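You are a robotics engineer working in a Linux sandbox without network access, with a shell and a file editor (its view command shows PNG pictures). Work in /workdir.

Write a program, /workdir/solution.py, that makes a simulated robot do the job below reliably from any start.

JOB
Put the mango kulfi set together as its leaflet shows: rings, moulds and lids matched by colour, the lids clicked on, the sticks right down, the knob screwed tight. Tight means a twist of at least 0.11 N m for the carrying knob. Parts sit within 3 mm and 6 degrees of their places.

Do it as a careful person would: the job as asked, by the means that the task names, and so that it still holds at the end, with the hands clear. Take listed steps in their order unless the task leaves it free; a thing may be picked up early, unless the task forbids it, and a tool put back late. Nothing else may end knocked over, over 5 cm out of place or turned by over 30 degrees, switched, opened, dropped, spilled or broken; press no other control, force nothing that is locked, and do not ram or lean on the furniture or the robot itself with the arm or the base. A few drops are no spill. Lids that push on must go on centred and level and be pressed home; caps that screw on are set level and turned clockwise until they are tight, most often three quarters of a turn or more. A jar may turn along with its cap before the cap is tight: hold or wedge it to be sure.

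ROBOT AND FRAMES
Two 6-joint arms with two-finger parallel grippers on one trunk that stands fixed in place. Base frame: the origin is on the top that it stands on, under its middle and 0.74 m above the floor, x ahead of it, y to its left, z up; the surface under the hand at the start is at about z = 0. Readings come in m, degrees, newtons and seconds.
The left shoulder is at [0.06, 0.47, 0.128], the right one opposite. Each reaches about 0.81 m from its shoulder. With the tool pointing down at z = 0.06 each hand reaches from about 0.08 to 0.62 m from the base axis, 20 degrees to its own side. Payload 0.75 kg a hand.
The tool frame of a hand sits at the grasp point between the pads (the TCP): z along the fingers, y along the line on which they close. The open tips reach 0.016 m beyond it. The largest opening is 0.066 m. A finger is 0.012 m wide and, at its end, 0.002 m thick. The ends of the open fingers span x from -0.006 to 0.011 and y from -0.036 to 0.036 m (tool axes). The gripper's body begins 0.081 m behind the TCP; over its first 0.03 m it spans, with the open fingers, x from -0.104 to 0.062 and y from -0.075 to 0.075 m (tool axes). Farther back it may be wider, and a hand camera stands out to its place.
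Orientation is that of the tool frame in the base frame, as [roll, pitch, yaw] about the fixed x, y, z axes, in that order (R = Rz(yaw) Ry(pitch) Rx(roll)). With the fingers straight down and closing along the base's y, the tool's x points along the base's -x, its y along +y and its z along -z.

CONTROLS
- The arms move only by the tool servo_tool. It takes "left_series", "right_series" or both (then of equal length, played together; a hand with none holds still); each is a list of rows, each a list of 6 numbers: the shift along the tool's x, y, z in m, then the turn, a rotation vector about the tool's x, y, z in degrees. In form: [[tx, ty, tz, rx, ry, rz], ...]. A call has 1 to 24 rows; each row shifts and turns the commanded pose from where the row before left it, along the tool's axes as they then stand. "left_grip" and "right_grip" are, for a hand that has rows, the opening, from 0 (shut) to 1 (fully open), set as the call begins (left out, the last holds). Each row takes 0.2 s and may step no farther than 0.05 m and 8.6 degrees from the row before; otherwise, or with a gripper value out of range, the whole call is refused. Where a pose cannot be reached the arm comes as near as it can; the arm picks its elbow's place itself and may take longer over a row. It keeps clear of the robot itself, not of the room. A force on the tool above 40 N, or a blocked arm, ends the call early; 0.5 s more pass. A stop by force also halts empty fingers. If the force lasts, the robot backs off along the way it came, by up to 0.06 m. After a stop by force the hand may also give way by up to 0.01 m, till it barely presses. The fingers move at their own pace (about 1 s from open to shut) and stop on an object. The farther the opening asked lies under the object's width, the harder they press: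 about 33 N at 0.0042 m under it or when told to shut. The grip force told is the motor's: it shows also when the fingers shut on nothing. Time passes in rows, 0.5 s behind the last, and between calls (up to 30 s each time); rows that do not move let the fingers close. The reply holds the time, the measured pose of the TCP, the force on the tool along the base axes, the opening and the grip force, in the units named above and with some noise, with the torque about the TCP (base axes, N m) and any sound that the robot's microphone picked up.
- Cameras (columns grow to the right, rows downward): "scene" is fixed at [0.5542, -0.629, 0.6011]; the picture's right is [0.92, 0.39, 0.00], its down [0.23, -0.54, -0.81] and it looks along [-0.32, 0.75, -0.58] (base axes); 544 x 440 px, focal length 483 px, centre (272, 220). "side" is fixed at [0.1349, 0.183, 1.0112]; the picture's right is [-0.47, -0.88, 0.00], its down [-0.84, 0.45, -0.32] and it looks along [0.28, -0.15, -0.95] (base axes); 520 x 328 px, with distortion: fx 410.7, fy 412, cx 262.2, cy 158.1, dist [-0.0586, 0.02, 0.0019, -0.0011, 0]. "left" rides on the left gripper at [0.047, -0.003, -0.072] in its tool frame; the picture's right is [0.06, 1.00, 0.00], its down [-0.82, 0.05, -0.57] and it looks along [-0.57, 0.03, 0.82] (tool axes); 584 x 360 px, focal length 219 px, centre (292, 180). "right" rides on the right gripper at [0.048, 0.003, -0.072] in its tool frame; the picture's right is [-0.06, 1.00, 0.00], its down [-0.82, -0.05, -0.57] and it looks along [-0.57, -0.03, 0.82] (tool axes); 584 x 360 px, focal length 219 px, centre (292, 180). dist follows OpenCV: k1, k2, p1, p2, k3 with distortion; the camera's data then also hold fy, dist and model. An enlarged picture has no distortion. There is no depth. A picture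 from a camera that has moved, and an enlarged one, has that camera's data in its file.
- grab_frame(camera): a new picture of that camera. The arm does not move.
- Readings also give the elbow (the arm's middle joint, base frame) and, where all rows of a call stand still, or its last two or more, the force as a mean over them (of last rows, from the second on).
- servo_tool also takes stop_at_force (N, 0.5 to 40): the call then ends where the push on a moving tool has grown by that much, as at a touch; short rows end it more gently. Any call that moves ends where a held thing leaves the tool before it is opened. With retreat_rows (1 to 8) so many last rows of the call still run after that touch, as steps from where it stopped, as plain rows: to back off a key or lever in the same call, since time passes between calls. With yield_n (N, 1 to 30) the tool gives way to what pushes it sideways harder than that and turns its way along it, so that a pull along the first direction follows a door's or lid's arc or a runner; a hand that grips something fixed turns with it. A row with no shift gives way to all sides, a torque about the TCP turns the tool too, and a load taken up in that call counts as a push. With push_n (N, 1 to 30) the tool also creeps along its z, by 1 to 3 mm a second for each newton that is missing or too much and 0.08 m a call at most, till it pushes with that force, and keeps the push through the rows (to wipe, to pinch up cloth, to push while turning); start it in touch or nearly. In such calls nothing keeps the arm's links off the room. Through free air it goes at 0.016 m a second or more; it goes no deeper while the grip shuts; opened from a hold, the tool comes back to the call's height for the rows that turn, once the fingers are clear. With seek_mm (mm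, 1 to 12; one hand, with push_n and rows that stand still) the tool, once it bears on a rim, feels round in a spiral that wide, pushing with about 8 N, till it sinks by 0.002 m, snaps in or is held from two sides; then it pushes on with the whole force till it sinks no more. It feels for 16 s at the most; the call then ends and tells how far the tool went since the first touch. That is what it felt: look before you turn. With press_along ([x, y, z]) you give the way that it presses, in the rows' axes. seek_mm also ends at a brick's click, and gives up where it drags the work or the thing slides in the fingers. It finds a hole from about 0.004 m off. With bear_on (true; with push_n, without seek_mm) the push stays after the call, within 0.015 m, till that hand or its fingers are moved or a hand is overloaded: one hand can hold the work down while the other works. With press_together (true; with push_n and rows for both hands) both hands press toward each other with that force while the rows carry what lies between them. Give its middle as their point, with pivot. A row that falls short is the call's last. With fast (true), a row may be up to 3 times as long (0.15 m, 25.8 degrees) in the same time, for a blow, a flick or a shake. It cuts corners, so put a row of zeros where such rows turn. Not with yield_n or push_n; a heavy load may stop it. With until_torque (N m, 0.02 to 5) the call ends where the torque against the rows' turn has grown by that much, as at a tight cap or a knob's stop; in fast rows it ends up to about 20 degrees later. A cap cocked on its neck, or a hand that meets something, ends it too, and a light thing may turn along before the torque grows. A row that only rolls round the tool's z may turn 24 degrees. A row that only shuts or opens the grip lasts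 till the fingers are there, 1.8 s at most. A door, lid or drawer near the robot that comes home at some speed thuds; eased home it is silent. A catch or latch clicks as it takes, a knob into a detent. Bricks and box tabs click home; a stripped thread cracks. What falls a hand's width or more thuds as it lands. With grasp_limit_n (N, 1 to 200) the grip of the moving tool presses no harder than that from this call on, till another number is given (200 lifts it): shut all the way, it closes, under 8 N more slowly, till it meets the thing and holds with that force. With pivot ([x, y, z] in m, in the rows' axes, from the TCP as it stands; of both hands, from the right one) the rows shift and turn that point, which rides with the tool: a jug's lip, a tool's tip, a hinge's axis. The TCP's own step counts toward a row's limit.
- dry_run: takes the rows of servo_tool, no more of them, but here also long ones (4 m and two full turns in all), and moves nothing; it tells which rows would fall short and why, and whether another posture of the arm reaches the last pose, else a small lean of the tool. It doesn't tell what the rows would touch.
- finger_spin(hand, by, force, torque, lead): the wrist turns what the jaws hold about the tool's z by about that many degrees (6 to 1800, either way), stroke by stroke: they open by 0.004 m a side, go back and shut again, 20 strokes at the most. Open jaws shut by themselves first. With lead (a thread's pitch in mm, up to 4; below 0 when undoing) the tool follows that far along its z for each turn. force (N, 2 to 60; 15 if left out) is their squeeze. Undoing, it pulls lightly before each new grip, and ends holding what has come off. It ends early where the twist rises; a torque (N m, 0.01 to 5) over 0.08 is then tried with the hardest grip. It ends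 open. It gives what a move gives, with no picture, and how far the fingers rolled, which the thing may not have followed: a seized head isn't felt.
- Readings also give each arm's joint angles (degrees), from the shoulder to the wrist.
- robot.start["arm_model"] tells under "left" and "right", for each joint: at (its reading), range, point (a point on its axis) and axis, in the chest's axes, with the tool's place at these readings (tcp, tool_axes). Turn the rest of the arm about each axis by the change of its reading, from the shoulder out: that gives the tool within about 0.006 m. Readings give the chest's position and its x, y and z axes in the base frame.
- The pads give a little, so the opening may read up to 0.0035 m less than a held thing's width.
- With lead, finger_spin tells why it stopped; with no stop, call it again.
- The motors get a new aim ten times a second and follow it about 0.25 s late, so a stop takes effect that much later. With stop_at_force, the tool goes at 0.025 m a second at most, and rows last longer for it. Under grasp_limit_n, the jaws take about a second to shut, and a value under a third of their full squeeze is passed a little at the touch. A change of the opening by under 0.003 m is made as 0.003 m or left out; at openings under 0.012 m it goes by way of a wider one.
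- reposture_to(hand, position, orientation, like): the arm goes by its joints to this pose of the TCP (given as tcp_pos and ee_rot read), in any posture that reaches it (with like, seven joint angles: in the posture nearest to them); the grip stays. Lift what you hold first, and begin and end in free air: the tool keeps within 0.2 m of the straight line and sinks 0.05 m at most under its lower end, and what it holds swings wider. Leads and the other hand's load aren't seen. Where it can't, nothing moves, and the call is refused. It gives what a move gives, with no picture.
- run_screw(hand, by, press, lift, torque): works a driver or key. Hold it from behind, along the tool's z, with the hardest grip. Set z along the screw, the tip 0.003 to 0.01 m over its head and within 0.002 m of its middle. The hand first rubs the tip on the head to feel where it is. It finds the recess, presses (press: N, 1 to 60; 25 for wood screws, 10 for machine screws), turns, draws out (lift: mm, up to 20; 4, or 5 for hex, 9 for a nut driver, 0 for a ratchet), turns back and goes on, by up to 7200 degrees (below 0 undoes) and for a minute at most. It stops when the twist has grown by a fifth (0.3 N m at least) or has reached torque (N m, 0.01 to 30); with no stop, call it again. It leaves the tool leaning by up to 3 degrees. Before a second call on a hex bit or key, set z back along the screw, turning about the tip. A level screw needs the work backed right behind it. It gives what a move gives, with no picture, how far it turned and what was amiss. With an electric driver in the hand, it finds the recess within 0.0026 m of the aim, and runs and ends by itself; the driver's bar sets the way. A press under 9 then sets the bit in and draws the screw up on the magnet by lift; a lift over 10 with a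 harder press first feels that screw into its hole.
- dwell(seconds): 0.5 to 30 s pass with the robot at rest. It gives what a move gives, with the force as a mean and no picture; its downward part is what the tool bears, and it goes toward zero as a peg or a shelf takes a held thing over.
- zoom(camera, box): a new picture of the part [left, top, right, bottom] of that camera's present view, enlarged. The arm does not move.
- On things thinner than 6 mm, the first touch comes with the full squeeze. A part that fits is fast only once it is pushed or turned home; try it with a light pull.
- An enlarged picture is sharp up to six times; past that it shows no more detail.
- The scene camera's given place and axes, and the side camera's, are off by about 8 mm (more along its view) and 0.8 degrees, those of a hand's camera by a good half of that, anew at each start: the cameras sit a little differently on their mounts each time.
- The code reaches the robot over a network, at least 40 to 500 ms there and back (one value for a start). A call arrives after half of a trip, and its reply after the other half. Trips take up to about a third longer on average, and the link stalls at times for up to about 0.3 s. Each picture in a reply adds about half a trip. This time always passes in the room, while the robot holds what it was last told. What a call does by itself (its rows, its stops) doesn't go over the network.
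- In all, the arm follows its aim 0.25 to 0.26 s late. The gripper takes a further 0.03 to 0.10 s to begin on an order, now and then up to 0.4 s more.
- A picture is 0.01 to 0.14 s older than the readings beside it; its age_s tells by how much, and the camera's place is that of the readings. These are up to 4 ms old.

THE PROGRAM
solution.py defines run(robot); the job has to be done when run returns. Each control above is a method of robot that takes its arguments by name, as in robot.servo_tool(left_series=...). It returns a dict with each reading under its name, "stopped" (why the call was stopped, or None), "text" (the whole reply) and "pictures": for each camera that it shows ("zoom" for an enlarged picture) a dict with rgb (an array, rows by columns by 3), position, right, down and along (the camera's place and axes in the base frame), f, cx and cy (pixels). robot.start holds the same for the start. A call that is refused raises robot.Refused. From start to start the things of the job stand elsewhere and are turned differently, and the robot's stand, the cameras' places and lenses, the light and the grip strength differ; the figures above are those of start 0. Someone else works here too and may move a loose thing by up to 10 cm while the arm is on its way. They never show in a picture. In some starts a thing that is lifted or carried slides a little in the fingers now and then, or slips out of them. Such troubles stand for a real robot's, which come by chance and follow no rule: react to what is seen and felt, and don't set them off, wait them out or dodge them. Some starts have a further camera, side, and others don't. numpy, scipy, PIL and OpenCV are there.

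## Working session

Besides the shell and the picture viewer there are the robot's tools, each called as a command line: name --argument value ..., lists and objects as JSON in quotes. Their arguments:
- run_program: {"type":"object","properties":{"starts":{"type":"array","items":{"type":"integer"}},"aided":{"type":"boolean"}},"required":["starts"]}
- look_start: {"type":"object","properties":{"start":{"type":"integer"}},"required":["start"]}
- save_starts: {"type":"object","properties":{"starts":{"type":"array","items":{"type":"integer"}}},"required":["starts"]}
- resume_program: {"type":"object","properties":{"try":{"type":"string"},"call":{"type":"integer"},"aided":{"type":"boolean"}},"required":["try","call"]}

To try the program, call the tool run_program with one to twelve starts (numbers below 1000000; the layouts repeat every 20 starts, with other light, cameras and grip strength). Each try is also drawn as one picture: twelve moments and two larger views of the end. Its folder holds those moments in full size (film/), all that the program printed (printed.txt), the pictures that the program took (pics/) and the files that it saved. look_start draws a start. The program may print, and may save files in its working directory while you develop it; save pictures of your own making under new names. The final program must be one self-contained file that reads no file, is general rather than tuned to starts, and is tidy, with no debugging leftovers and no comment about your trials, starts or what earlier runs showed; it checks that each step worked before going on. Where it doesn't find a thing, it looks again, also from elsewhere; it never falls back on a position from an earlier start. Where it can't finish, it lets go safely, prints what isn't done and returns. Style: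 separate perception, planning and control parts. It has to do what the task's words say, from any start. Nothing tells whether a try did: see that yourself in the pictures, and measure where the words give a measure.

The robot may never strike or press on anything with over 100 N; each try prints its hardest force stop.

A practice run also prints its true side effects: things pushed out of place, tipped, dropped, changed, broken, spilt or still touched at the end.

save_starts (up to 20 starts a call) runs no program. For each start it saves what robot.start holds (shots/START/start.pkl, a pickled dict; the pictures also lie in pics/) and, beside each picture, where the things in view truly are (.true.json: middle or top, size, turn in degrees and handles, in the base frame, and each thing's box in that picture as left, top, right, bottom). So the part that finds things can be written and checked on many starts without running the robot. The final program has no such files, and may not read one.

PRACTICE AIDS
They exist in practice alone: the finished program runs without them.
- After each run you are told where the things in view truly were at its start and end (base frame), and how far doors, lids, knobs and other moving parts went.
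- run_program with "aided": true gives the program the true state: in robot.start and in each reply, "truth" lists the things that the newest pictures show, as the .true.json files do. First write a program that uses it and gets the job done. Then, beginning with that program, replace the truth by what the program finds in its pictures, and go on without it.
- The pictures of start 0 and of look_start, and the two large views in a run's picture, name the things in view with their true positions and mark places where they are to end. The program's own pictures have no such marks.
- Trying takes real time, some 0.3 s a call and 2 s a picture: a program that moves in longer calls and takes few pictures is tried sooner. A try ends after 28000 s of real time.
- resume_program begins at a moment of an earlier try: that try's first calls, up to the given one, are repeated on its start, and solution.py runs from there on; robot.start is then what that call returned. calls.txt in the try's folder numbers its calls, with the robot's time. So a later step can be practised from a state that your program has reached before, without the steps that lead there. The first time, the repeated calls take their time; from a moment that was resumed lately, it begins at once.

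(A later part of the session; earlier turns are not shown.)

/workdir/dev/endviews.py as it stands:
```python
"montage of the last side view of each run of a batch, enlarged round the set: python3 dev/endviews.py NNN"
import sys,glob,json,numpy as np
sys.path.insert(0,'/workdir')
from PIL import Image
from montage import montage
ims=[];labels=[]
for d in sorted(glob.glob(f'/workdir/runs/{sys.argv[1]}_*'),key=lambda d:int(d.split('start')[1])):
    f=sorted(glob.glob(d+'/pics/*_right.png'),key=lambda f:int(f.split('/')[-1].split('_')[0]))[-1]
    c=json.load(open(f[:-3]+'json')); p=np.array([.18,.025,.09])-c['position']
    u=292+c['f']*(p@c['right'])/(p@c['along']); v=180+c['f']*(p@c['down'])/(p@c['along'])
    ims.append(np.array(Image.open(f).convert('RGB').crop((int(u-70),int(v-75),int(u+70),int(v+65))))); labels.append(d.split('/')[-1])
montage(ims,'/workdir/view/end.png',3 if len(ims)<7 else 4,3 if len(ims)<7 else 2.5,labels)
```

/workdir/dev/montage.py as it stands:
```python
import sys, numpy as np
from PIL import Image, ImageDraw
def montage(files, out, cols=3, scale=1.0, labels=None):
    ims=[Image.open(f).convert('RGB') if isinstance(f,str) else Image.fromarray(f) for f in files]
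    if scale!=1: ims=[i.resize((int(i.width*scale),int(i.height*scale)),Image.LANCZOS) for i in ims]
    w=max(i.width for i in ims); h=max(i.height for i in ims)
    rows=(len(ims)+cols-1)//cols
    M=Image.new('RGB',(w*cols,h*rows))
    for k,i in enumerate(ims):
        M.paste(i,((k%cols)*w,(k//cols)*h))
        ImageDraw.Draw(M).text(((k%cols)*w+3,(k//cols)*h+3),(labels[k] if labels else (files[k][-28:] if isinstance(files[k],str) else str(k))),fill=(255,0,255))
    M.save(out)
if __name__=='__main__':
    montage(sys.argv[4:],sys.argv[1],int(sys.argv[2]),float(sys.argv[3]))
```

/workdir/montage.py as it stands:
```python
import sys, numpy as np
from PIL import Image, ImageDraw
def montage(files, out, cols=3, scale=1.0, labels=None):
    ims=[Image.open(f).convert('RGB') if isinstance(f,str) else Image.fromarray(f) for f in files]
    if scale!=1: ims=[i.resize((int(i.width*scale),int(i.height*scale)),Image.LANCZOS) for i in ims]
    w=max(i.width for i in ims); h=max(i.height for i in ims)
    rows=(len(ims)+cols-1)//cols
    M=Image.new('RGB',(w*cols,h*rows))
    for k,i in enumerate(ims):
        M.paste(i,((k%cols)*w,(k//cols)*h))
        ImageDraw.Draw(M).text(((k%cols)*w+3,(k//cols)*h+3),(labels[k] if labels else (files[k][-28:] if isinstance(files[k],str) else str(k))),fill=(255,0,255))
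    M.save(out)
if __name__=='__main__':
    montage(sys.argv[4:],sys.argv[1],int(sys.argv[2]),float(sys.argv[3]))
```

run_program --starts '[401,425,446,468,490,512,537,559,580,603,627,654]'

```text
start 401: the program ran to its end; ended at 1097 s after 634 calls; force stops 0; side effects: none; picture: runs/039_start401/film.png
truly, at the start (base frame, m): kulfi stand middle [0.404, 0.071, 0.047], turned 165.0 degrees; red kulfi mould middle [0.453, 0.324, 0.045], turned -91.0 degrees; yellow kulfi mould middle [0.363, 0.365, 0.045], turned -91.0 degrees; green kulfi mould middle [0.454, 0.404, 0.045], turned -91.0 degrees; blue kulfi mould middle [0.452, 0.244, 0.045], turned -91.0 degrees; white kulfi mould middle [0.362, 0.285, 0.045], turned -91.0 degrees; bamboo stick middle [0.405, -0.111, 0.069], turned -80.0 degrees; bamboo stick middle [0.413, -0.156, 0.069], turned -80.0 degrees; bamboo stick middle [0.421, -0.2, 0.069], turned -80.0 degrees; bamboo stick middle [0.429, -0.244, 0.069], turned -80.0 degrees; bamboo stick middle [0.437, -0.288, 0.069], turned -80.0 degrees; red mould lid middle [0.342, -0.295, 0.015], turned -80.0 degrees; yellow mould lid middle [0.313, -0.138, 0.015], turned -80.0 degrees; green mould lid middle [0.237, -0.193, 0.015], turned -80.0 degrees; blue mould lid middle [0.327, -0.217, 0.015], turned -80.0 degrees; white mould lid middle [0.251, -0.271, 0.015], turned -80.0 degrees
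truly, at the end (base frame, m): kulfi stand middle [0.184, 0.017, 0.047], turned 172.0 degrees; red kulfi mould middle [0.193, 0.073, 0.055], turned -155.0 degrees; yellow kulfi mould middle [0.134, 0.042, 0.055], turned -161.0 degrees; green kulfi mould middle [0.146, -0.022, 0.055], turned -164.0 degrees; blue kulfi mould middle [0.212, -0.032, 0.055], turned -140.0 degrees; white kulfi mould middle [0.24, 0.027, 0.055], turned -131.0 degrees; bamboo stick middle [0.193, 0.074, 0.083], turned -13.0 degrees; bamboo stick middle [0.24, 0.028, 0.083], turned -22.0 degrees; bamboo stick middle [0.134, 0.042, 0.083], turned -11.0 degrees; bamboo stick middle [0.212, -0.033, 0.083], turned -20.0 degrees; bamboo stick middle [0.147, -0.023, 0.083], turned -13.0 degrees; red mould lid middle [0.193, 0.073, 0.095], turned -31.0 degrees; yellow mould lid middle [0.134, 0.042, 0.095], turned -102.0 degrees; green mould lid middle [0.146, -0.022, 0.095], turned -63.0 degrees; blue mould lid middle [0.212, -0.032, 0.095], turned -60.0 degrees; white mould lid middle [0.24, 0.027, 0.095], turned -33.0 degrees
The set is put together.

start 425: the program ran to its end; ended at 1187 s after 632 calls; force stops 0; side effects: none; picture: runs/039_start425/film.png
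truly, at the start (base frame, m): kulfi stand middle [0.338, 0.066, 0.047], turned -91.0 degrees; red kulfi mould middle [0.425, 0.305, 0.045], turned -96.0 degrees; yellow kulfi mould middle [0.34, 0.354, 0.045], turned -96.0 degrees; green kulfi mould middle [0.434, 0.384, 0.045], turned -96.0 degrees; blue kulfi mould middle [0.417, 0.225, 0.045], turned -96.0 degrees; white kulfi mould middle [0.332, 0.275, 0.045], turned -96.0 degrees; bamboo stick middle [0.436, -0.102, 0.069], turned -90.0 degrees; bamboo stick middle [0.435, -0.147, 0.069], turned -90.0 degrees; bamboo stick middle [0.435, -0.192, 0.069], turned -90.0 degrees; bamboo stick middle [0.435, -0.237, 0.069], turned -90.0 degrees; bamboo stick middle [0.435, -0.282, 0.069], turned -90.0 degrees; red mould lid middle [0.34, -0.271, 0.015], turned -90.0 degrees; yellow mould lid middle [0.341, -0.111, 0.015], turned -90.0 degrees; green mould lid middle [0.255, -0.151, 0.015], turned -90.0 degrees; blue mould lid middle [0.34, -0.191, 0.015], turned -90.0 degrees; white mould lid middle [0.255, -0.231, 0.015], turned -90.0 degrees
truly, at the end (base frame, m): kulfi stand middle [0.191, 0.026, 0.047], turned -102.0 degrees; red kulfi mould middle [0.138, 0.038, 0.055], turned -154.0 degrees; yellow kulfi mould middle [0.164, -0.022, 0.055], turned -154.0 degrees; green kulfi mould middle [0.229, -0.017, 0.055], turned -151.0 degrees; blue kulfi mould middle [0.244, 0.047, 0.055], turned -129.0 degrees; white kulfi mould middle [0.186, 0.08, 0.055], turned -138.0 degrees; bamboo stick middle [0.186, 0.08, 0.083], turned -8.0 degrees; bamboo stick middle [0.244, 0.047, 0.083], turned -17.0 degrees; bamboo stick middle [0.138, 0.038, 0.083], turned -5.0 degrees; bamboo stick middle [0.229, -0.018, 0.083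], turned 5.0 degrees; bamboo stick middle [0.165, -0.023, 0.083], turned -12.0 degrees; red mould lid middle [0.138, 0.038, 0.095], turned -17.0 degrees; yellow mould lid middle [0.164, -0.022, 0.095], turned -113.0 degrees; green mould lid middle [0.229, -0.017, 0.095], turned -91.0 degrees; blue mould lid middle [0.244, 0.047, 0.095], turned -79.0 degrees; white mould lid middle [0.186, 0.08, 0.095], turned -78.0 degrees
The set is put together.

start 446: the program ran to its end; ended at 1296 s after 640 calls; force stops 0; side effects: none; picture: runs/039_start446/film.png
truly, at the start (base frame, m): kulfi stand middle [0.305, 0.065, 0.047], turned -41.0 degrees; red kulfi mould middle [0.45, 0.33, 0.045], turned -90.0 degrees; yellow kulfi mould middle [0.36, 0.37, 0.045], turned -90.0 degrees; green kulfi mould middle [0.45, 0.41, 0.045], turned -90.0 degrees; blue kulfi mould middle [0.45, 0.25, 0.045], turned -90.0 degrees; white kulfi mould middle [0.36, 0.29, 0.045], turned -90.0 degrees; bamboo stick middle [0.456, -0.113, 0.069], turned -88.0 degrees; bamboo stick middle [0.457, -0.158, 0.069], turned -88.0 degrees; bamboo stick middle [0.459, -0.203, 0.069], turned -88.0 degrees; bamboo stick middle [0.461, -0.248, 0.069], turned -88.0 degrees; bamboo stick middle [0.462, -0.293, 0.069], turned -88.0 degrees; red mould lid middle [0.367, -0.287, 0.015], turned -88.0 degrees; yellow mould lid middle [0.361, -0.127, 0.015], turned -88.0 degrees; green mould lid middle [0.278, -0.17, 0.015], turned -88.0 degrees; blue mould lid middle [0.364, -0.207, 0.015], turned -88.0 degrees; white mould lid middle [0.281, -0.25, 0.015], turned -88.0 degrees
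truly, at the end (base frame, m): kulfi stand middle [0.181, 0.015, 0.047], turned -41.0 degrees; red kulfi mould middle [0.144, -0.028, 0.055], turned -158.0 degrees; yellow kulfi mould middle [0.209, -0.034, 0.055], turned -175.0 degrees; green kulfi mould middle [0.235, 0.026, 0.055], turned -149.0 degrees; blue kulfi mould middle [0.186, 0.07, 0.055], turned -135.0 degrees; white kulfi mould middle [0.13, 0.036, 0.055], turned -138.0 degrees; bamboo stick middle [0.186, 0.07, 0.083], turned -7.0 degrees; bamboo stick middle [0.235, 0.026, 0.083], turned -16.0 degrees; bamboo stick middle [0.131, 0.036, 0.083], turned -2.0 degrees; bamboo stick middle [0.209, -0.033, 0.083], turned -13.0 degrees; bamboo stick middle [0.144, -0.029, 0.083], turned -4.0 degrees; red mould lid middle [0.144, -0.028, 0.095], turned -11.0 degrees; yellow mould lid middle [0.209, -0.034, 0.095], turned -92.0 degrees; green mould lid middle [0.235, 0.026, 0.095], turned -43.0 degrees; blue mould lid middle [0.186, 0.07, 0.095], turned -8.0 degrees; white mould lid middle [0.13, 0.036, 0.095], turned -49.0 degrees
The set is put together.

start 468: the program ran to its end; ended at 1284 s after 644 calls; force stops 0; side effects: none; picture: runs/039_start468/film.png
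truly, at the start (base frame, m): kulfi stand middle [0.35, 0.055, 0.047], turned -71.0 degrees; red kulfi mould middle [0.415, 0.325, 0.045], turned -91.0 degrees; yellow kulfi mould middle [0.326, 0.367, 0.045], turned -91.0 degrees; green kulfi mould middle [0.416, 0.405, 0.045], turned -91.0 degrees; blue kulfi mould middle [0.413, 0.245, 0.045], turned -91.0 degrees; white kulfi mould middle [0.324, 0.287, 0.045], turned -91.0 degrees; bamboo stick middle [0.455, -0.11, 0.069], turned -90.0 degrees; bamboo stick middle [0.455, -0.155, 0.069], turned -90.0 degrees; bamboo stick middle [0.455, -0.2, 0.069], turned -90.0 degrees; bamboo stick middle [0.455, -0.245, 0.069], turned -90.0 degrees; bamboo stick middle [0.455, -0.29, 0.069], turned -90.0 degrees; red mould lid middle [0.36, -0.28, 0.015], turned -90.0 degrees; yellow mould lid middle [0.36, -0.12, 0.015], turned -90.0 degrees; green mould lid middle [0.275, -0.16, 0.015], turned -90.0 degrees; blue mould lid middle [0.36, -0.2, 0.015], turned -90.0 degrees; white mould lid middle [0.275, -0.24, 0.015], turned -90.0 degrees
truly, at the end (base frame, m): kulfi stand middle [0.178, 0.017, 0.047], turned -78.0 degrees; red kulfi mould middle [0.123, 0.006, 0.055], turned -161.0 degrees; yellow kulfi mould middle [0.172, -0.039, 0.055], turned -151.0 degrees; green kulfi mould middle [0.23, -0.006, 0.055], turned -159.0 degrees; blue kulfi mould middle [0.217, 0.059, 0.055], turned -140.0 degrees; white kulfi mould middle [0.152, 0.065, 0.055], turned -141.0 degrees; bamboo stick middle [0.218, 0.059, 0.083], turned -22.0 degrees; bamboo stick middle [0.152, 0.064, 0.083], turned -1.0 degrees; bamboo stick middle [0.231, -0.006, 0.083], turned -8.0 degrees; bamboo stick middle [0.124, 0.006, 0.083], turned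 -12.0 degrees; bamboo stick middle [0.172, -0.038, 0.083], turned -20.0 degrees; red mould lid middle [0.123, 0.006, 0.095], turned -8.0 degrees; yellow mould lid middle [0.172, -0.039, 0.095], turned -16.0 degrees; green mould lid middle [0.23, -0.006, 0.095], turned -85.0 degrees; blue mould lid middle [0.217, 0.059, 0.095], turned -128.0 degrees; white mould lid middle [0.152, 0.065, 0.095], turned -92.0 degrees
The set is put together.

start 490: the program ran to its end; ended at 1121 s after 641 calls; force stops 0; side effects: none; picture: runs/039_start490/film.png
truly, at the start (base frame, m): kulfi stand middle [0.385, 0.063, 0.047], turned -16.0 degrees; red kulfi mould middle [0.447, 0.314, 0.045], turned -89.0 degrees; yellow kulfi mould middle [0.356, 0.353, 0.045], turned -89.0 degrees; green kulfi mould middle [0.446, 0.394, 0.045], turned -89.0 degrees; blue kulfi mould middle [0.448, 0.234, 0.045], turned -89.0 degrees; white kulfi mould middle [0.358, 0.273, 0.045], turned -89.0 degrees; bamboo stick middle [0.456, -0.106, 0.069], turned -93.0 degrees; bamboo stick middle [0.454, -0.151, 0.069], turned -93.0 degrees; bamboo stick middle [0.451, -0.196, 0.069], turned -93.0 degrees; bamboo stick middle [0.449, -0.241, 0.069], turned -93.0 degrees; bamboo stick middle [0.446, -0.286, 0.069], turned -93.0 degrees; red mould lid middle [0.352, -0.271, 0.015], turned -93.0 degrees; yellow mould lid middle [0.361, -0.111, 0.015], turned -93.0 degrees; green mould lid middle [0.274, -0.147, 0.015], turned -93.0 degrees; blue mould lid middle [0.356, -0.191, 0.015], turned -93.0 degrees; white mould lid middle [0.269, -0.227, 0.015], turned -93.0 degrees
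truly, at the end (base frame, m): kulfi stand middle [0.185, 0.015, 0.047], turned -12.0 degrees; red kulfi mould middle [0.174, -0.039, 0.055], turned -147.0 degrees; yellow kulfi mould middle [0.233, -0.012, 0.055], turned -138.0 degrees; green kulfi mould middle [0.227, 0.053, 0.055], turned -147.0 degrees; blue kulfi mould middle [0.162, 0.065, 0.055], turned -135.0 degrees; white kulfi mould middle [0.13, 0.009, 0.055], turned -139.0 degrees; bamboo stick middle [0.228, 0.052, 0.083], turned -14.0 degrees; bamboo stick middle [0.163, 0.065, 0.083], turned -9.0 degrees; bamboo stick middle [0.233, -0.012, 0.083], turned -4.0 degrees; bamboo stick middle [0.13, 0.008, 0.083], turned 15.0 degrees; red mould lid middle [0.174, -0.039, 0.095], turned -25.0 degrees; yellow mould lid middle [0.233, -0.012, 0.095], turned -104.0 degrees; green mould lid middle [0.227, 0.053, 0.095], turned -79.0 degrees; blue mould lid middle [0.162, 0.065, 0.095], turned -102.0 degrees; white mould lid middle [0.13, 0.009, 0.095], turned -63.0 degrees; carrying knob middle [0.185, 0.015, 0.126], turned -140.0 degrees
The set is put together.

start 512: the program ran to its end; ended at 1064 s after 627 calls; force stops 0; side effects: none; picture: runs/039_start512/film.png
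truly, at the start (base frame, m): kulfi stand middle [0.332, 0.058, 0.047], turned 161.0 degrees; red kulfi mould middle [0.45, 0.33, 0.045], turned -90.0 degrees; yellow kulfi mould middle [0.36, 0.37, 0.045], turned -90.0 degrees; green kulfi mould middle [0.45, 0.41, 0.045], turned -90.0 degrees; blue kulfi mould middle [0.45, 0.25, 0.045], turned -90.0 degrees; white kulfi mould middle [0.36, 0.29, 0.045], turned -90.0 degrees; bamboo stick middle [0.439, -0.114, 0.069], turned -88.0 degrees; bamboo stick middle [0.44, -0.159, 0.069], turned -88.0 degrees; bamboo stick middle [0.441, -0.204, 0.069], turned -88.0 degrees; bamboo stick middle [0.443, -0.248, 0.069], turned -88.0 degrees; bamboo stick middle [0.444, -0.293, 0.069], turned -88.0 degrees; red mould lid middle [0.349, -0.286, 0.015], turned -88.0 degrees; yellow mould lid middle [0.344, -0.126, 0.015], turned -88.0 degrees; green mould lid middle [0.26, -0.169, 0.015], turned -88.0 degrees; blue mould lid middle [0.346, -0.206, 0.015], turned -88.0 degrees; white mould lid middle [0.263, -0.249, 0.015], turned -88.0 degrees
truly, at the end (base frame, m): kulfi stand middle [0.188, 0.019, 0.047], turned 168.0 degrees; red kulfi mould middle [0.201, 0.073, 0.055], turned -141.0 degrees; yellow kulfi mould middle [0.139, 0.047, 0.055], turned -149.0 degrees; green kulfi mould middle [0.147, -0.018, 0.055], turned -160.0 degrees; blue kulfi mould middle [0.211, -0.032, 0.055], turned -136.0 degrees; white kulfi mould middle [0.243, 0.024, 0.055], turned -132.0 degrees; bamboo stick middle [0.201, 0.074, 0.083], turned -9.0 degrees; bamboo stick middle [0.243, 0.024, 0.083], turned -1.0 degrees; bamboo stick middle [0.139, 0.046, 0.083], turned 16.0 degrees; bamboo stick middle [0.212, -0.032, 0.083], turned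 -14.0 degrees; bamboo stick middle [0.148, -0.018, 0.083], turned -4.0 degrees; red mould lid middle [0.201, 0.073, 0.095], turned -29.0 degrees; yellow mould lid middle [0.139, 0.047, 0.095], turned -102.0 degrees; green mould lid middle [0.147, -0.018, 0.095], turned -65.0 degrees; blue mould lid middle [0.211, -0.032, 0.095], turned -14.0 degrees; white mould lid middle [0.243, 0.024, 0.095], turned -55.0 degrees
The set is put together.

start 537: the program ran to its end; ended at 1091 s after 644 calls; force stops 0; side effects: none; picture: runs/039_start537/film.png
truly, at the start (base frame, m): kulfi stand middle [0.336, 0.063, 0.047], turned -57.0 degrees; red kulfi mould middle [0.45, 0.33, 0.045], turned -90.0 degrees; yellow kulfi mould middle [0.36, 0.37, 0.045], turned -90.0 degrees; green kulfi mould middle [0.45, 0.41, 0.045], turned -90.0 degrees; blue kulfi mould middle [0.45, 0.25, 0.045], turned -90.0 degrees; white kulfi mould middle [0.36, 0.29, 0.045], turned -90.0 degrees; bamboo stick middle [0.455, -0.11, 0.069], turned -90.0 degrees; bamboo stick middle [0.455, -0.155, 0.069], turned -90.0 degrees; bamboo stick middle [0.455, -0.2, 0.069], turned -90.0 degrees; bamboo stick middle [0.455, -0.245, 0.069], turned -90.0 degrees; bamboo stick middle [0.455, -0.29, 0.069], turned -90.0 degrees; red mould lid middle [0.36, -0.28, 0.015], turned -90.0 degrees; yellow mould lid middle [0.36, -0.12, 0.015], turned -90.0 degrees; green mould lid middle [0.275, -0.16, 0.015], turned -90.0 degrees; blue mould lid middle [0.36, -0.2, 0.015], turned -90.0 degrees; white mould lid middle [0.275, -0.24, 0.015], turned -90.0 degrees
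truly, at the end (base frame, m): kulfi stand middle [0.19, 0.013, 0.047], turned -55.0 degrees; red kulfi mould middle [0.145, -0.019, 0.055], turned -156.0 degrees; yellow kulfi mould middle [0.208, -0.04, 0.055], turned -147.0 degrees; green kulfi mould middle [0.247, 0.012, 0.055], turned -148.0 degrees; blue kulfi mould middle [0.208, 0.066, 0.055], turned -129.0 degrees; white kulfi mould middle [0.146, 0.047, 0.055], turned -136.0 degrees; bamboo stick middle [0.208, 0.065, 0.083], turned -10.0 degrees; bamboo stick middle [0.146, 0.047, 0.083], turned -5.0 degrees; bamboo stick middle [0.247, 0.012, 0.083], turned -1.0 degrees; bamboo stick middle [0.146, -0.018, 0.083], turned -4.0 degrees; bamboo stick middle [0.208, -0.04, 0.083], turned -13.0 degrees; red mould lid middle [0.145, -0.019, 0.095], turned 17.0 degrees; yellow mould lid middle [0.208, -0.04, 0.095], turned -25.0 degrees; green mould lid middle [0.247, 0.012, 0.095], turned -62.0 degrees; blue mould lid middle [0.208, 0.066, 0.095], turned -101.0 degrees; white mould lid middle [0.146, 0.047, 0.095], turned -69.0 degrees
The set is put together.

start 559: the program ran to its end; ended at 1191 s after 634 calls; force stops 0; side effects: none; picture: runs/039_start559/film.png
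truly, at the start (base frame, m): kulfi stand middle [0.323, 0.06, 0.047], turned -72.0 degrees; red kulfi mould middle [0.447, 0.32, 0.045], turned -92.0 degrees; yellow kulfi mould middle [0.358, 0.363, 0.045], turned -92.0 degrees; green kulfi mould middle [0.449, 0.4, 0.045], turned -92.0 degrees; blue kulfi mould middle [0.444, 0.24, 0.045], turned -92.0 degrees; white kulfi mould middle [0.355, 0.283, 0.045], turned -92.0 degrees; bamboo stick middle [0.455, -0.11, 0.069], turned -90.0 degrees; bamboo stick middle [0.455, -0.155, 0.069], turned -90.0 degrees; bamboo stick middle [0.455, -0.2, 0.069], turned -90.0 degrees; bamboo stick middle [0.455, -0.245, 0.069], turned -90.0 degrees; bamboo stick middle [0.455, -0.29, 0.069], turned -90.0 degrees; red mould lid middle [0.36, -0.28, 0.015], turned -90.0 degrees; yellow mould lid middle [0.36, -0.12, 0.015], turned -90.0 degrees; green mould lid middle [0.275, -0.16, 0.015], turned -90.0 degrees; blue mould lid middle [0.36, -0.2, 0.015], turned -90.0 degrees; white mould lid middle [0.275, -0.24, 0.015], turned -90.0 degrees
truly, at the end (base frame, m): kulfi stand middle [0.186, 0.018, 0.047], turned -73.0 degrees; red kulfi mould middle [0.133, 0.002, 0.055], turned -176.0 degrees; yellow kulfi mould middle [0.186, -0.038, 0.055], turned -152.0 degrees; green kulfi mould middle [0.239, -0.001, 0.055], turned -155.0 degrees; blue kulfi mould middle [0.22, 0.061, 0.055], turned -134.0 degrees; white kulfi mould middle [0.155, 0.063, 0.055], turned -140.0 degrees; bamboo stick middle [0.219, 0.061, 0.083], turned -10.0 degrees; bamboo stick middle [0.156, 0.063, 0.083], turned -2.0 degrees; bamboo stick middle [0.239, 0.0, 0.083], turned -17.0 degrees; bamboo stick middle [0.133, 0.002, 0.083], turned -2.0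 degrees; bamboo stick middle [0.187, -0.037, 0.083], turned -11.0 degrees; red mould lid middle [0.133, 0.002, 0.095], turned 0.0 degrees; yellow mould lid middle [0.186, -0.038, 0.095], turned -22.0 degrees; green mould lid middle [0.239, -0.001, 0.095], turned -82.0 degrees; blue mould lid middle [0.22, 0.061, 0.095], turned -122.0 degrees; white mould lid middle [0.155, 0.063, 0.095], turned -89.0 degrees
The set is put together.

start 580: the program ran to its end; ended at 1135 s after 658 calls; force stops 0; side effects: none; picture: runs/039_start580/film.png
truly, at the start (base frame, m): kulfi stand middle [0.371, 0.075, 0.047], turned 80.0 degrees; red kulfi mould middle [0.449, 0.324, 0.045], turned -89.0 degrees; yellow kulfi mould middle [0.359, 0.363, 0.045], turned -89.0 degrees; green kulfi mould middle [0.448, 0.404, 0.045], turned -89.0 degrees; blue kulfi mould middle [0.45, 0.244, 0.045], turned -89.0 degrees; white kulfi mould middle [0.36, 0.283, 0.045], turned -89.0 degrees; bamboo stick middle [0.433, -0.113, 0.069], turned -97.0 degrees; bamboo stick middle [0.428, -0.157, 0.069], turned -97.0 degrees; bamboo stick middle [0.422, -0.202, 0.069], turned -97.0 degrees; bamboo stick middle [0.416, -0.247, 0.069], turned -97.0 degrees; bamboo stick middle [0.411, -0.291, 0.069], turned -97.0 degrees; red mould lid middle [0.318, -0.269, 0.015], turned -97.0 degrees; yellow mould lid middle [0.338, -0.111, 0.015], turned -97.0 degrees; green mould lid middle [0.249, -0.14, 0.015], turned -97.0 degrees; blue mould lid middle [0.328, -0.19, 0.015], turned -97.0 degrees; white mould lid middle [0.239, -0.219, 0.015], turned -97.0 degrees
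truly, at the end (base frame, m): kulfi stand middle [0.163, 0.033, 0.047], turned 80.0 degrees; red kulfi mould middle [0.217, 0.023, 0.055], turned -145.0 degrees; yellow kulfi mould middle [0.188, 0.082, 0.055], turned -142.0 degrees; green kulfi mould middle [0.123, 0.072, 0.055], turned -163.0 degrees; blue kulfi mould middle [0.112, 0.008, 0.055], turned -152.0 degrees; white kulfi mould middle [0.17, -0.022, 0.055], turned -137.0 degrees; bamboo stick middle [0.188, 0.082, 0.083], turned -13.0 degrees; bamboo stick middle [0.124, 0.072, 0.083], turned -3.0 degrees; bamboo stick middle [0.216, 0.024, 0.083], turned -14.0 degrees; bamboo stick middle [0.112, 0.008, 0.083], turned -3.0 degrees; bamboo stick middle [0.169, -0.022, 0.083], turned -12.0 degrees; red mould lid middle [0.217, 0.023, 0.095], turned -112.0 degrees; yellow mould lid middle [0.188, 0.082, 0.095], turned -120.0 degrees; green mould lid middle [0.123, 0.072, 0.095], turned -106.0 degrees; blue mould lid middle [0.112, 0.008, 0.095], turned 10.0 degrees; white mould lid middle [0.17, -0.022, 0.095], turned -81.0 degrees
The set is put together.

start 603: the program ran to its end; ended at 1202 s after 643 calls; force stops 0; side effects: none; picture: runs/039_start603/film.png
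truly, at the start (base frame, m): kulfi stand middle [0.389, 0.072, 0.047], turned 124.0 degrees; red kulfi mould middle [0.45, 0.33, 0.045], turned -90.0 degrees; yellow kulfi mould middle [0.36, 0.37, 0.045], turned -90.0 degrees; green kulfi mould middle [0.45, 0.41, 0.045], turned -90.0 degrees; blue kulfi mould middle [0.45, 0.25, 0.045], turned -90.0 degrees; white kulfi mould middle [0.36, 0.29, 0.045], turned -90.0 degrees; bamboo stick middle [0.457, -0.108, 0.069], turned -89.0 degrees; bamboo stick middle [0.457, -0.153, 0.069], turned -89.0 degrees; bamboo stick middle [0.458, -0.198, 0.069], turned -89.0 degrees; bamboo stick middle [0.459, -0.243, 0.069], turned -89.0 degrees; bamboo stick middle [0.459, -0.288, 0.069], turned -89.0 degrees; red mould lid middle [0.364, -0.28, 0.015], turned -89.0 degrees; yellow mould lid middle [0.362, -0.12, 0.015], turned -89.0 degrees; green mould lid middle [0.277, -0.161, 0.015], turned -89.0 degrees; blue mould lid middle [0.363, -0.2, 0.015], turned -89.0 degrees; white mould lid middle [0.279, -0.241, 0.015], turned -89.0 degrees
truly, at the end (base frame, m): kulfi stand middle [0.193, 0.018, 0.047], turned 114.0 degrees; red kulfi mould middle [0.244, 0.04, 0.055], turned -122.0 degrees; yellow kulfi mould middle [0.188, 0.073, 0.055], turned -143.0 degrees; green kulfi mould middle [0.139, 0.029, 0.055], turned -165.0 degrees; blue kulfi mould middle [0.165, -0.03, 0.055], turned -143.0 degrees; white kulfi mould middle [0.23, -0.023, 0.055], turned -139.0 degrees; bamboo stick middle [0.187, 0.072, 0.083], turned -6.0 degrees; bamboo stick middle [0.244, 0.038, 0.083], turned -11.0 degrees; bamboo stick middle [0.14, 0.029, 0.083], turned -4.0 degrees; bamboo stick middle [0.231, -0.023, 0.083], turned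 -17.0 degrees; bamboo stick middle [0.166, -0.029, 0.083], turned -10.0 degrees; red mould lid middle [0.244, 0.04, 0.095], turned -9.0 degrees; yellow mould lid middle [0.188, 0.073, 0.095], turned -137.0 degrees; green mould lid middle [0.139, 0.029, 0.095], turned -66.0 degrees; blue mould lid middle [0.165, -0.03, 0.095], turned -28.0 degrees; white mould lid middle [0.23, -0.023, 0.095], turned -101.0 degrees
The set is put together.

start 627: the program ran to its end; ended at 1379 s after 654 calls; force stops 0; side effects: none; picture: runs/039_start627/film.png
truly, at the start (base frame, m): kulfi stand middle [0.34, 0.058, 0.047], turned -102.0 degrees; red kulfi mould middle [0.439, 0.326, 0.045], turned -92.0 degrees; yellow kulfi mould middle [0.35, 0.369, 0.045], turned -92.0 degrees; green kulfi mould middle [0.441, 0.406, 0.045], turned -92.0 degrees; blue kulfi mould middle [0.437, 0.246, 0.045], turned -92.0 degrees; white kulfi mould middle [0.348, 0.289, 0.045], turned -92.0 degrees; bamboo stick middle [0.423, -0.102, 0.069], turned -89.0 degrees; bamboo stick middle [0.424, -0.147, 0.069], turned -89.0 degrees; bamboo stick middle [0.425, -0.192, 0.069], turned -89.0 degrees; bamboo stick middle [0.426, -0.237, 0.069], turned -89.0 degrees; bamboo stick middle [0.427, -0.282, 0.069], turned -89.0 degrees; red mould lid middle [0.332, -0.274, 0.015], turned -89.0 degrees; yellow mould lid middle [0.328, -0.114, 0.015], turned -89.0 degrees; green mould lid middle [0.244, -0.156, 0.015], turned -89.0 degrees; blue mould lid middle [0.33, -0.194, 0.015], turned -89.0 degrees; white mould lid middle [0.246, -0.236, 0.015], turned -89.0 degrees
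truly, at the end (base frame, m): kulfi stand middle [0.183, 0.02, 0.047], turned -105.0 degrees; red kulfi mould middle [0.13, 0.035, 0.055], turned -154.0 degrees; yellow kulfi mould middle [0.153, -0.026, 0.055], turned -153.0 degrees; green kulfi mould middle [0.219, -0.022, 0.055], turned -159.0 degrees; blue kulfi mould middle [0.236, 0.041, 0.055], turned -134.0 degrees; white kulfi mould middle [0.18, 0.075, 0.055], turned -136.0 degrees; bamboo stick middle [0.18, 0.074, 0.083], turned -10.0 degrees; bamboo stick middle [0.237, 0.041, 0.083], turned -11.0 degrees; bamboo stick middle [0.13, 0.035, 0.083], turned 3.0 degrees; bamboo stick middle [0.22, -0.022, 0.083], turned -18.0 degrees; bamboo stick middle [0.154, -0.026, 0.083], turned -12.0 degrees; red mould lid middle [0.13, 0.035, 0.095], turned -18.0 degrees; yellow mould lid middle [0.153, -0.026, 0.095], turned -108.0 degrees; green mould lid middle [0.219, -0.022, 0.095], turned -95.0 degrees; blue mould lid middle [0.236, 0.041, 0.095], turned -83.0 degrees; white mould lid middle [0.18, 0.075, 0.095], turned -45.0 degrees
Trouble: stopped in row 1 (left hand): the held thing left the tool; the commanded pose is now the measured one.
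The set is put together.

start 654: the program ran to its end; ended at 1160 s after 631 calls; force stops 0; side effects: none; picture: runs/039_start654/film.png
truly, at the start (base frame, m): kulfi stand middle [0.314, 0.075, 0.047], turned 157.0 degrees; red kulfi mould middle [0.45, 0.33, 0.045], turned -90.0 degrees; yellow kulfi mould middle [0.36, 0.37, 0.045], turned -90.0 degrees; green kulfi mould middle [0.45, 0.41, 0.045], turned -90.0 degrees; blue kulfi mould middle [0.45, 0.25, 0.045], turned -90.0 degrees; white kulfi mould middle [0.36, 0.29, 0.045], turned -90.0 degrees; bamboo stick middle [0.437, -0.099, 0.069], turned -85.0 degrees; bamboo stick middle [0.44, -0.144, 0.069], turned -85.0 degrees; bamboo stick middle [0.444, -0.189, 0.069], turned -85.0 degrees; bamboo stick middle [0.447, -0.234, 0.069], turned -85.0 degrees; bamboo stick middle [0.451, -0.279, 0.069], turned -85.0 degrees; red mould lid middle [0.356, -0.276, 0.015], turned -85.0 degrees; yellow mould lid middle [0.343, -0.117, 0.015], turned -85.0 degrees; green mould lid middle [0.261, -0.164, 0.015], turned -85.0 degrees; blue mould lid middle [0.349, -0.197, 0.015], turned -85.0 degrees; white mould lid middle [0.268, -0.243, 0.015], turned -85.0 degrees
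truly, at the end (base frame, m): kulfi stand middle [0.179, 0.017, 0.047], turned 160.0 degrees; red kulfi mould middle [0.199, 0.069, 0.055], turned -139.0 degrees; yellow kulfi mould middle [0.136, 0.052, 0.055], turned -154.0 degrees; green kulfi mould middle [0.133, -0.014, 0.055], turned -167.0 degrees; blue kulfi mould middle [0.194, -0.036, 0.055], turned -136.0 degrees; white kulfi mould middle [0.234, 0.015, 0.055], turned -132.0 degrees; bamboo stick middle [0.2, 0.07, 0.083], turned -14.0 degrees; bamboo stick middle [0.136, 0.052, 0.083], turned 0.0 degrees; bamboo stick middle [0.234, 0.015, 0.083], turned -14.0 degrees; bamboo stick middle [0.134, -0.014, 0.083], turned -2.0 degrees; bamboo stick middle [0.194, -0.035, 0.083], turned -11.0 degrees; red mould lid middle [0.199, 0.069, 0.095], turned -27.0 degrees; yellow mould lid middle [0.136, 0.052, 0.095], turned -117.0 degrees; green mould lid middle [0.133, -0.014, 0.095], turned -66.0 degrees; blue mould lid middle [0.194, -0.036, 0.095], turned -13.0 degrees; white mould lid middle [0.234, 0.015, 0.095], turned -50.0 degrees
The set is put together.
```

```bash
cd /workdir && python3 dev/endviews.py 039 && ls runs/039_start627 && head -5 runs/039_start627/calls.txt && grep -n -i "left the tool\|stopped" runs/039_start627/calls.txt | head; wc -l runs/039_start627/calls.txt
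```

```text
calls.txt
film
film.png
pics
printed.txt
solution.py
1 4.3 s servo_tool
2 7.3 s servo_tool
3 7.7 s grab_frame
4 19.3 s servo_tool
5 19.7 s grab_frame
654 runs/039_start627/calls.txt
```

View /workdir/view/end.png

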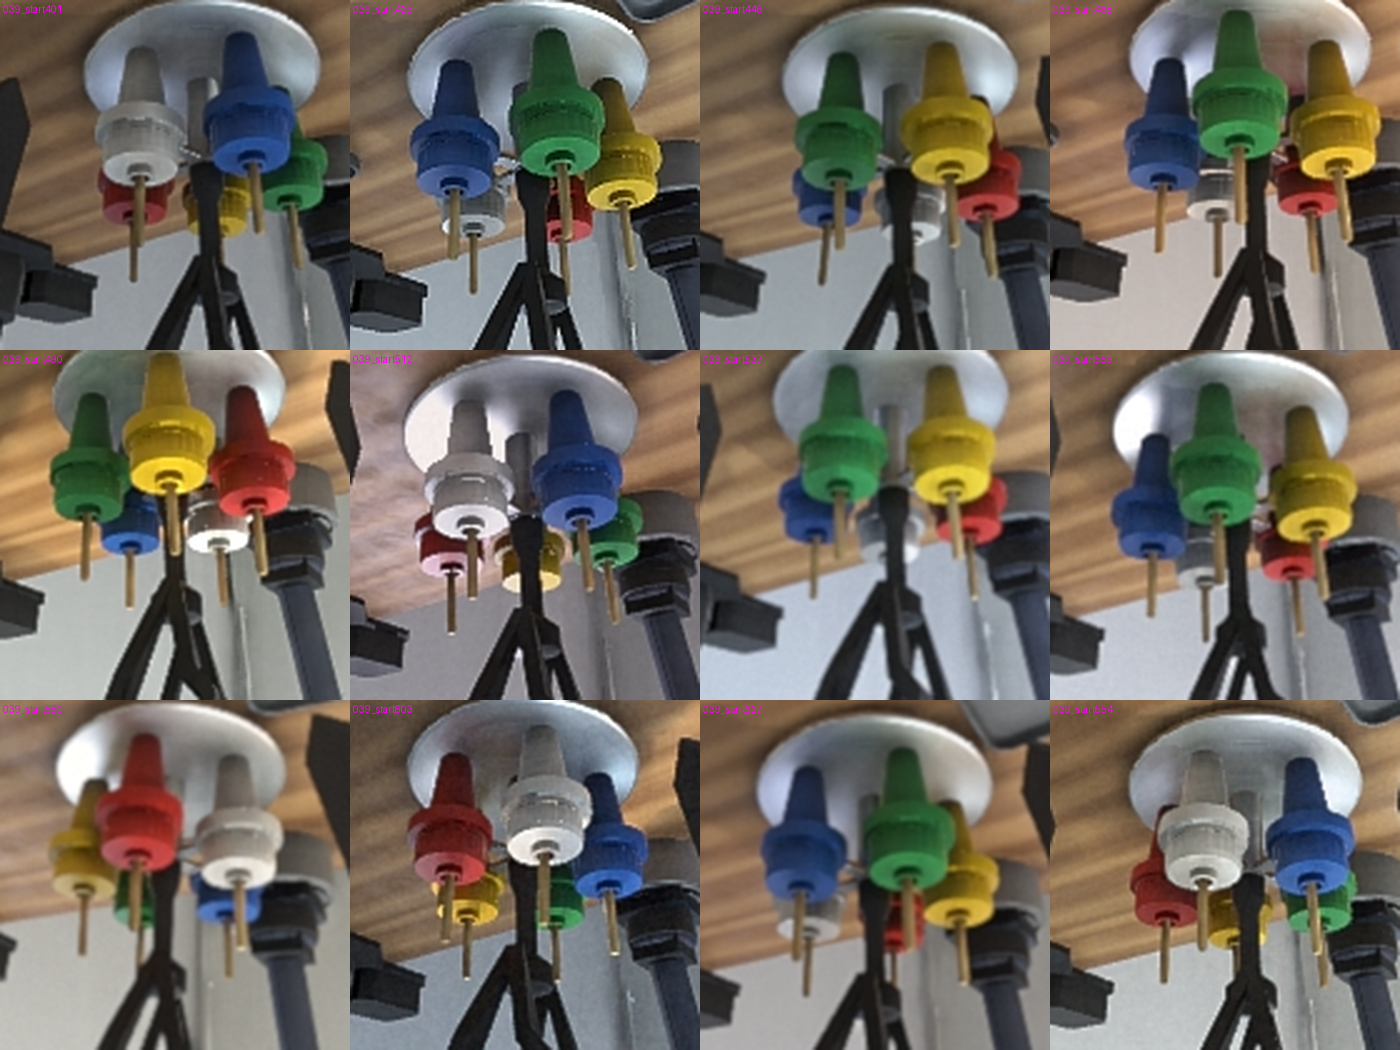

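View /workdir/runs/039_start627/film.png

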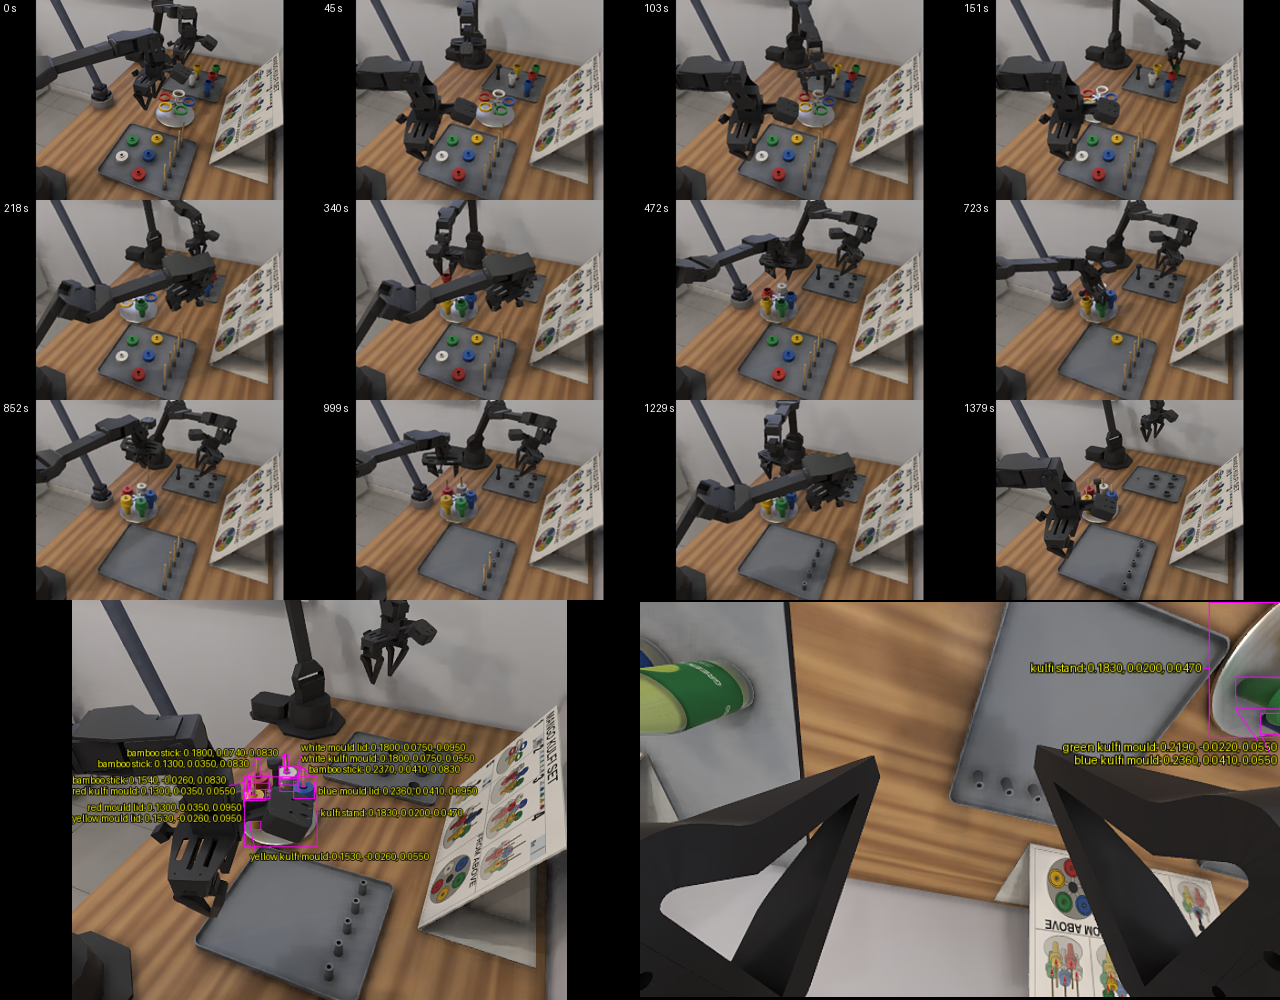

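```bash
cd /workdir && cat src/80_job.py | sed -n 1,400p; ls runs/039_start627/pics/*.png | wc -l; ls runs/039_start627/pics/*.png | sed 's/.*\///' | sort -n | head -100 | tr '\n' ' '
```

```text
# ======================================================================================
# The job
# ======================================================================================

WORKER = {"mould": "left", "lid": "right", "stick": "right", "knob": "left"}
STANDING = ("mould", "lid", "knob")  # the parts that can be set down to be taken afresh
ATTEMPTS = 8


class Job:
    """The leaflet's steps in their order, each tried till it has worked."""

    def __init__(self, robot):
        self.skills = Skills(robot)
        self.world, self.stand = self.skills.world, self.skills.stand
        self.moulds = [Thing("mould", colour, self.stand) for colour in RING_COLOURS]
        self.lids = [Thing("lid", mould.colour, mould) for mould in self.moulds]
        self.sticks = [Thing("stick", "bamboo") for _ in self.moulds]
        self.knob = Thing("knob", "black", self.stand)
        self.parts, self.done = self.moulds + self.lids + self.sticks + [self.knob], []

    def place_of(self, thing):
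        return self.world.pose_of(thing)[:3, 3]

    def persist(self, action, *arguments):
        """Try an action till it works, getting clear after each trouble and now and then starting afresh."""
        skills, trouble = self.skills, None
        for attempt in range(ATTEMPTS):
            try:
                if trouble:
                    skills.back_off(skills.arms[skills.busy], let_go=() if attempt % 3 else STANDING)
                if isinstance(trouble, OutOfReach):
                    self.bring_stand()
                return action(*arguments)
            except Trouble as error:
                print(f"Trouble: {error}.")
                trouble = error
        raise trouble

    def survey(self, hand):
        self.skills.survey(hand, [self.stand] + [thing for thing in self.parts if WORKER[thing.kind] == hand])

    def bring_stand(self):
        """Have the nearer free hand slide the stand to where both can work over it."""
        skills = self.skills
        free = [hand for hand, arm in skills.arms.items() if not skills.load(arm)]
        skills.slide_stand(skills.use(min(free, key=lambda hand: np.linalg.norm(
            self.place_of(self.stand) - self.world.chains[hand].shoulder))))

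    def install(self, thing):
        arm = self.skills.use(WORKER[thing.kind])
        self.skills.place(arm, thing)
        if thing.kind == "lid":
            self.skills.press_home(arm, thing)
        if thing.kind == "knob":
            self.skills.tighten(arm, thing)

    def fit(self, thing):
        self.persist(self.install, thing)
        self.done.append(thing)

    def farthest(self, things):
        """Of some parts, the one whose place is farthest from the arm, which has to reach over the others."""
        return max(things, key=lambda thing: np.linalg.norm(
            self.skills.home_of(thing) - self.world.chains[WORKER[thing.kind]].shoulder))

    def fit_next(self, things):
        self.fit(self.farthest([thing for thing in things if thing not in self.done]))

    def fit_next_stick(self):
        stick = max((stick for stick in self.sticks if stick not in self.done), key=lambda s: self.place_of(s)[1])
        taken = [thing.host for thing in self.done if thing.kind == "stick"]
        stick.host = self.farthest([lid for lid in self.lids if lid not in taken])
        self.fit(stick)

    def steps(self):
        return [*(partial(self.persist, self.survey, hand) for hand in HANDS),
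                partial(self.persist, self.bring_stand),
                *(partial(self.fit_next, self.moulds) for _ in self.moulds),
                *(partial(self.fit_next, self.lids) for _ in self.lids),
                *(self.fit_next_stick for _ in self.sticks),
                partial(self.fit, self.knob)]

    def finish(self):
        """Leave the hands empty and clear, and tell how the job stands."""
        skills, missing = self.skills, [thing.name for thing in self.parts if thing not in self.done]
        for arm in sorted(skills.arms.values(), key=lambda arm: arm.hand != skills.busy):
            with suppress(Trouble):
                if missing:
                    skills.back_off(arm, let_go=WORKER)
            with suppress(Trouble):
                skills.park(arm.hand)
        print(f"Not done: {', '.join(missing)}." if missing else "The set is put together.")


def run(robot):
    job = Job(robot)
    try:
        for step in job.steps():
            step()
    except Trouble as trouble:
        print(f"Giving up: {trouble}.")
    finally:
        job.finish()
183
000_left.png 000_right.png 000_scene.png 000_side.png 004_left.png 007_left.png 010_left.png 013_left.png 016_left.png 018_left.png 023_right.png 026_right.png 029_right.png 032_right.png 035_right.png 038_right.png 043_left.png 065_left.png 069_left.png 083_left.png 084_right.png 091_left.png 092_right.png 098_left.png 099_right.png 103_left.png 112_left.png 113_right.png 120_left.png 121_right.png 127_left.png 128_right.png 131_left.png 139_left.png 140_right.png 146_left.png 148_right.png 153_left.png 154_right.png 157_left.png 168_left.png 177_left.png 178_right.png 183_left.png 184_right.png 190_left.png 191_right.png 193_left.png 202_left.png 203_right.png 209_left.png 210_right.png 215_left.png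 216_right.png 221_right.png 232_right.png 233_left.png 240_right.png 241_left.png 247_right.png 248_left.png 250_right.png 251_left.png 264_right.png 265_left.png 267_right.png 276_right.png 277_left.png 284_right.png 285_left.png 290_right.png 291_left.png 293_right.png 294_left.png 307_right.png 308_left.png 311_right.png 320_right.png 321_left.png 329_right.png 330_left.png 335_right.png 336_left.png 338_right.png 339_left.png 352_right.png 353_left.png 355_right.png 359_right.png 361_right.png 364_right.png 373_right.png 374_left.png 381_right.png 382_left.png 387_right.png 388_left.png 390_right.png 391_left.png 403_right.png 
```

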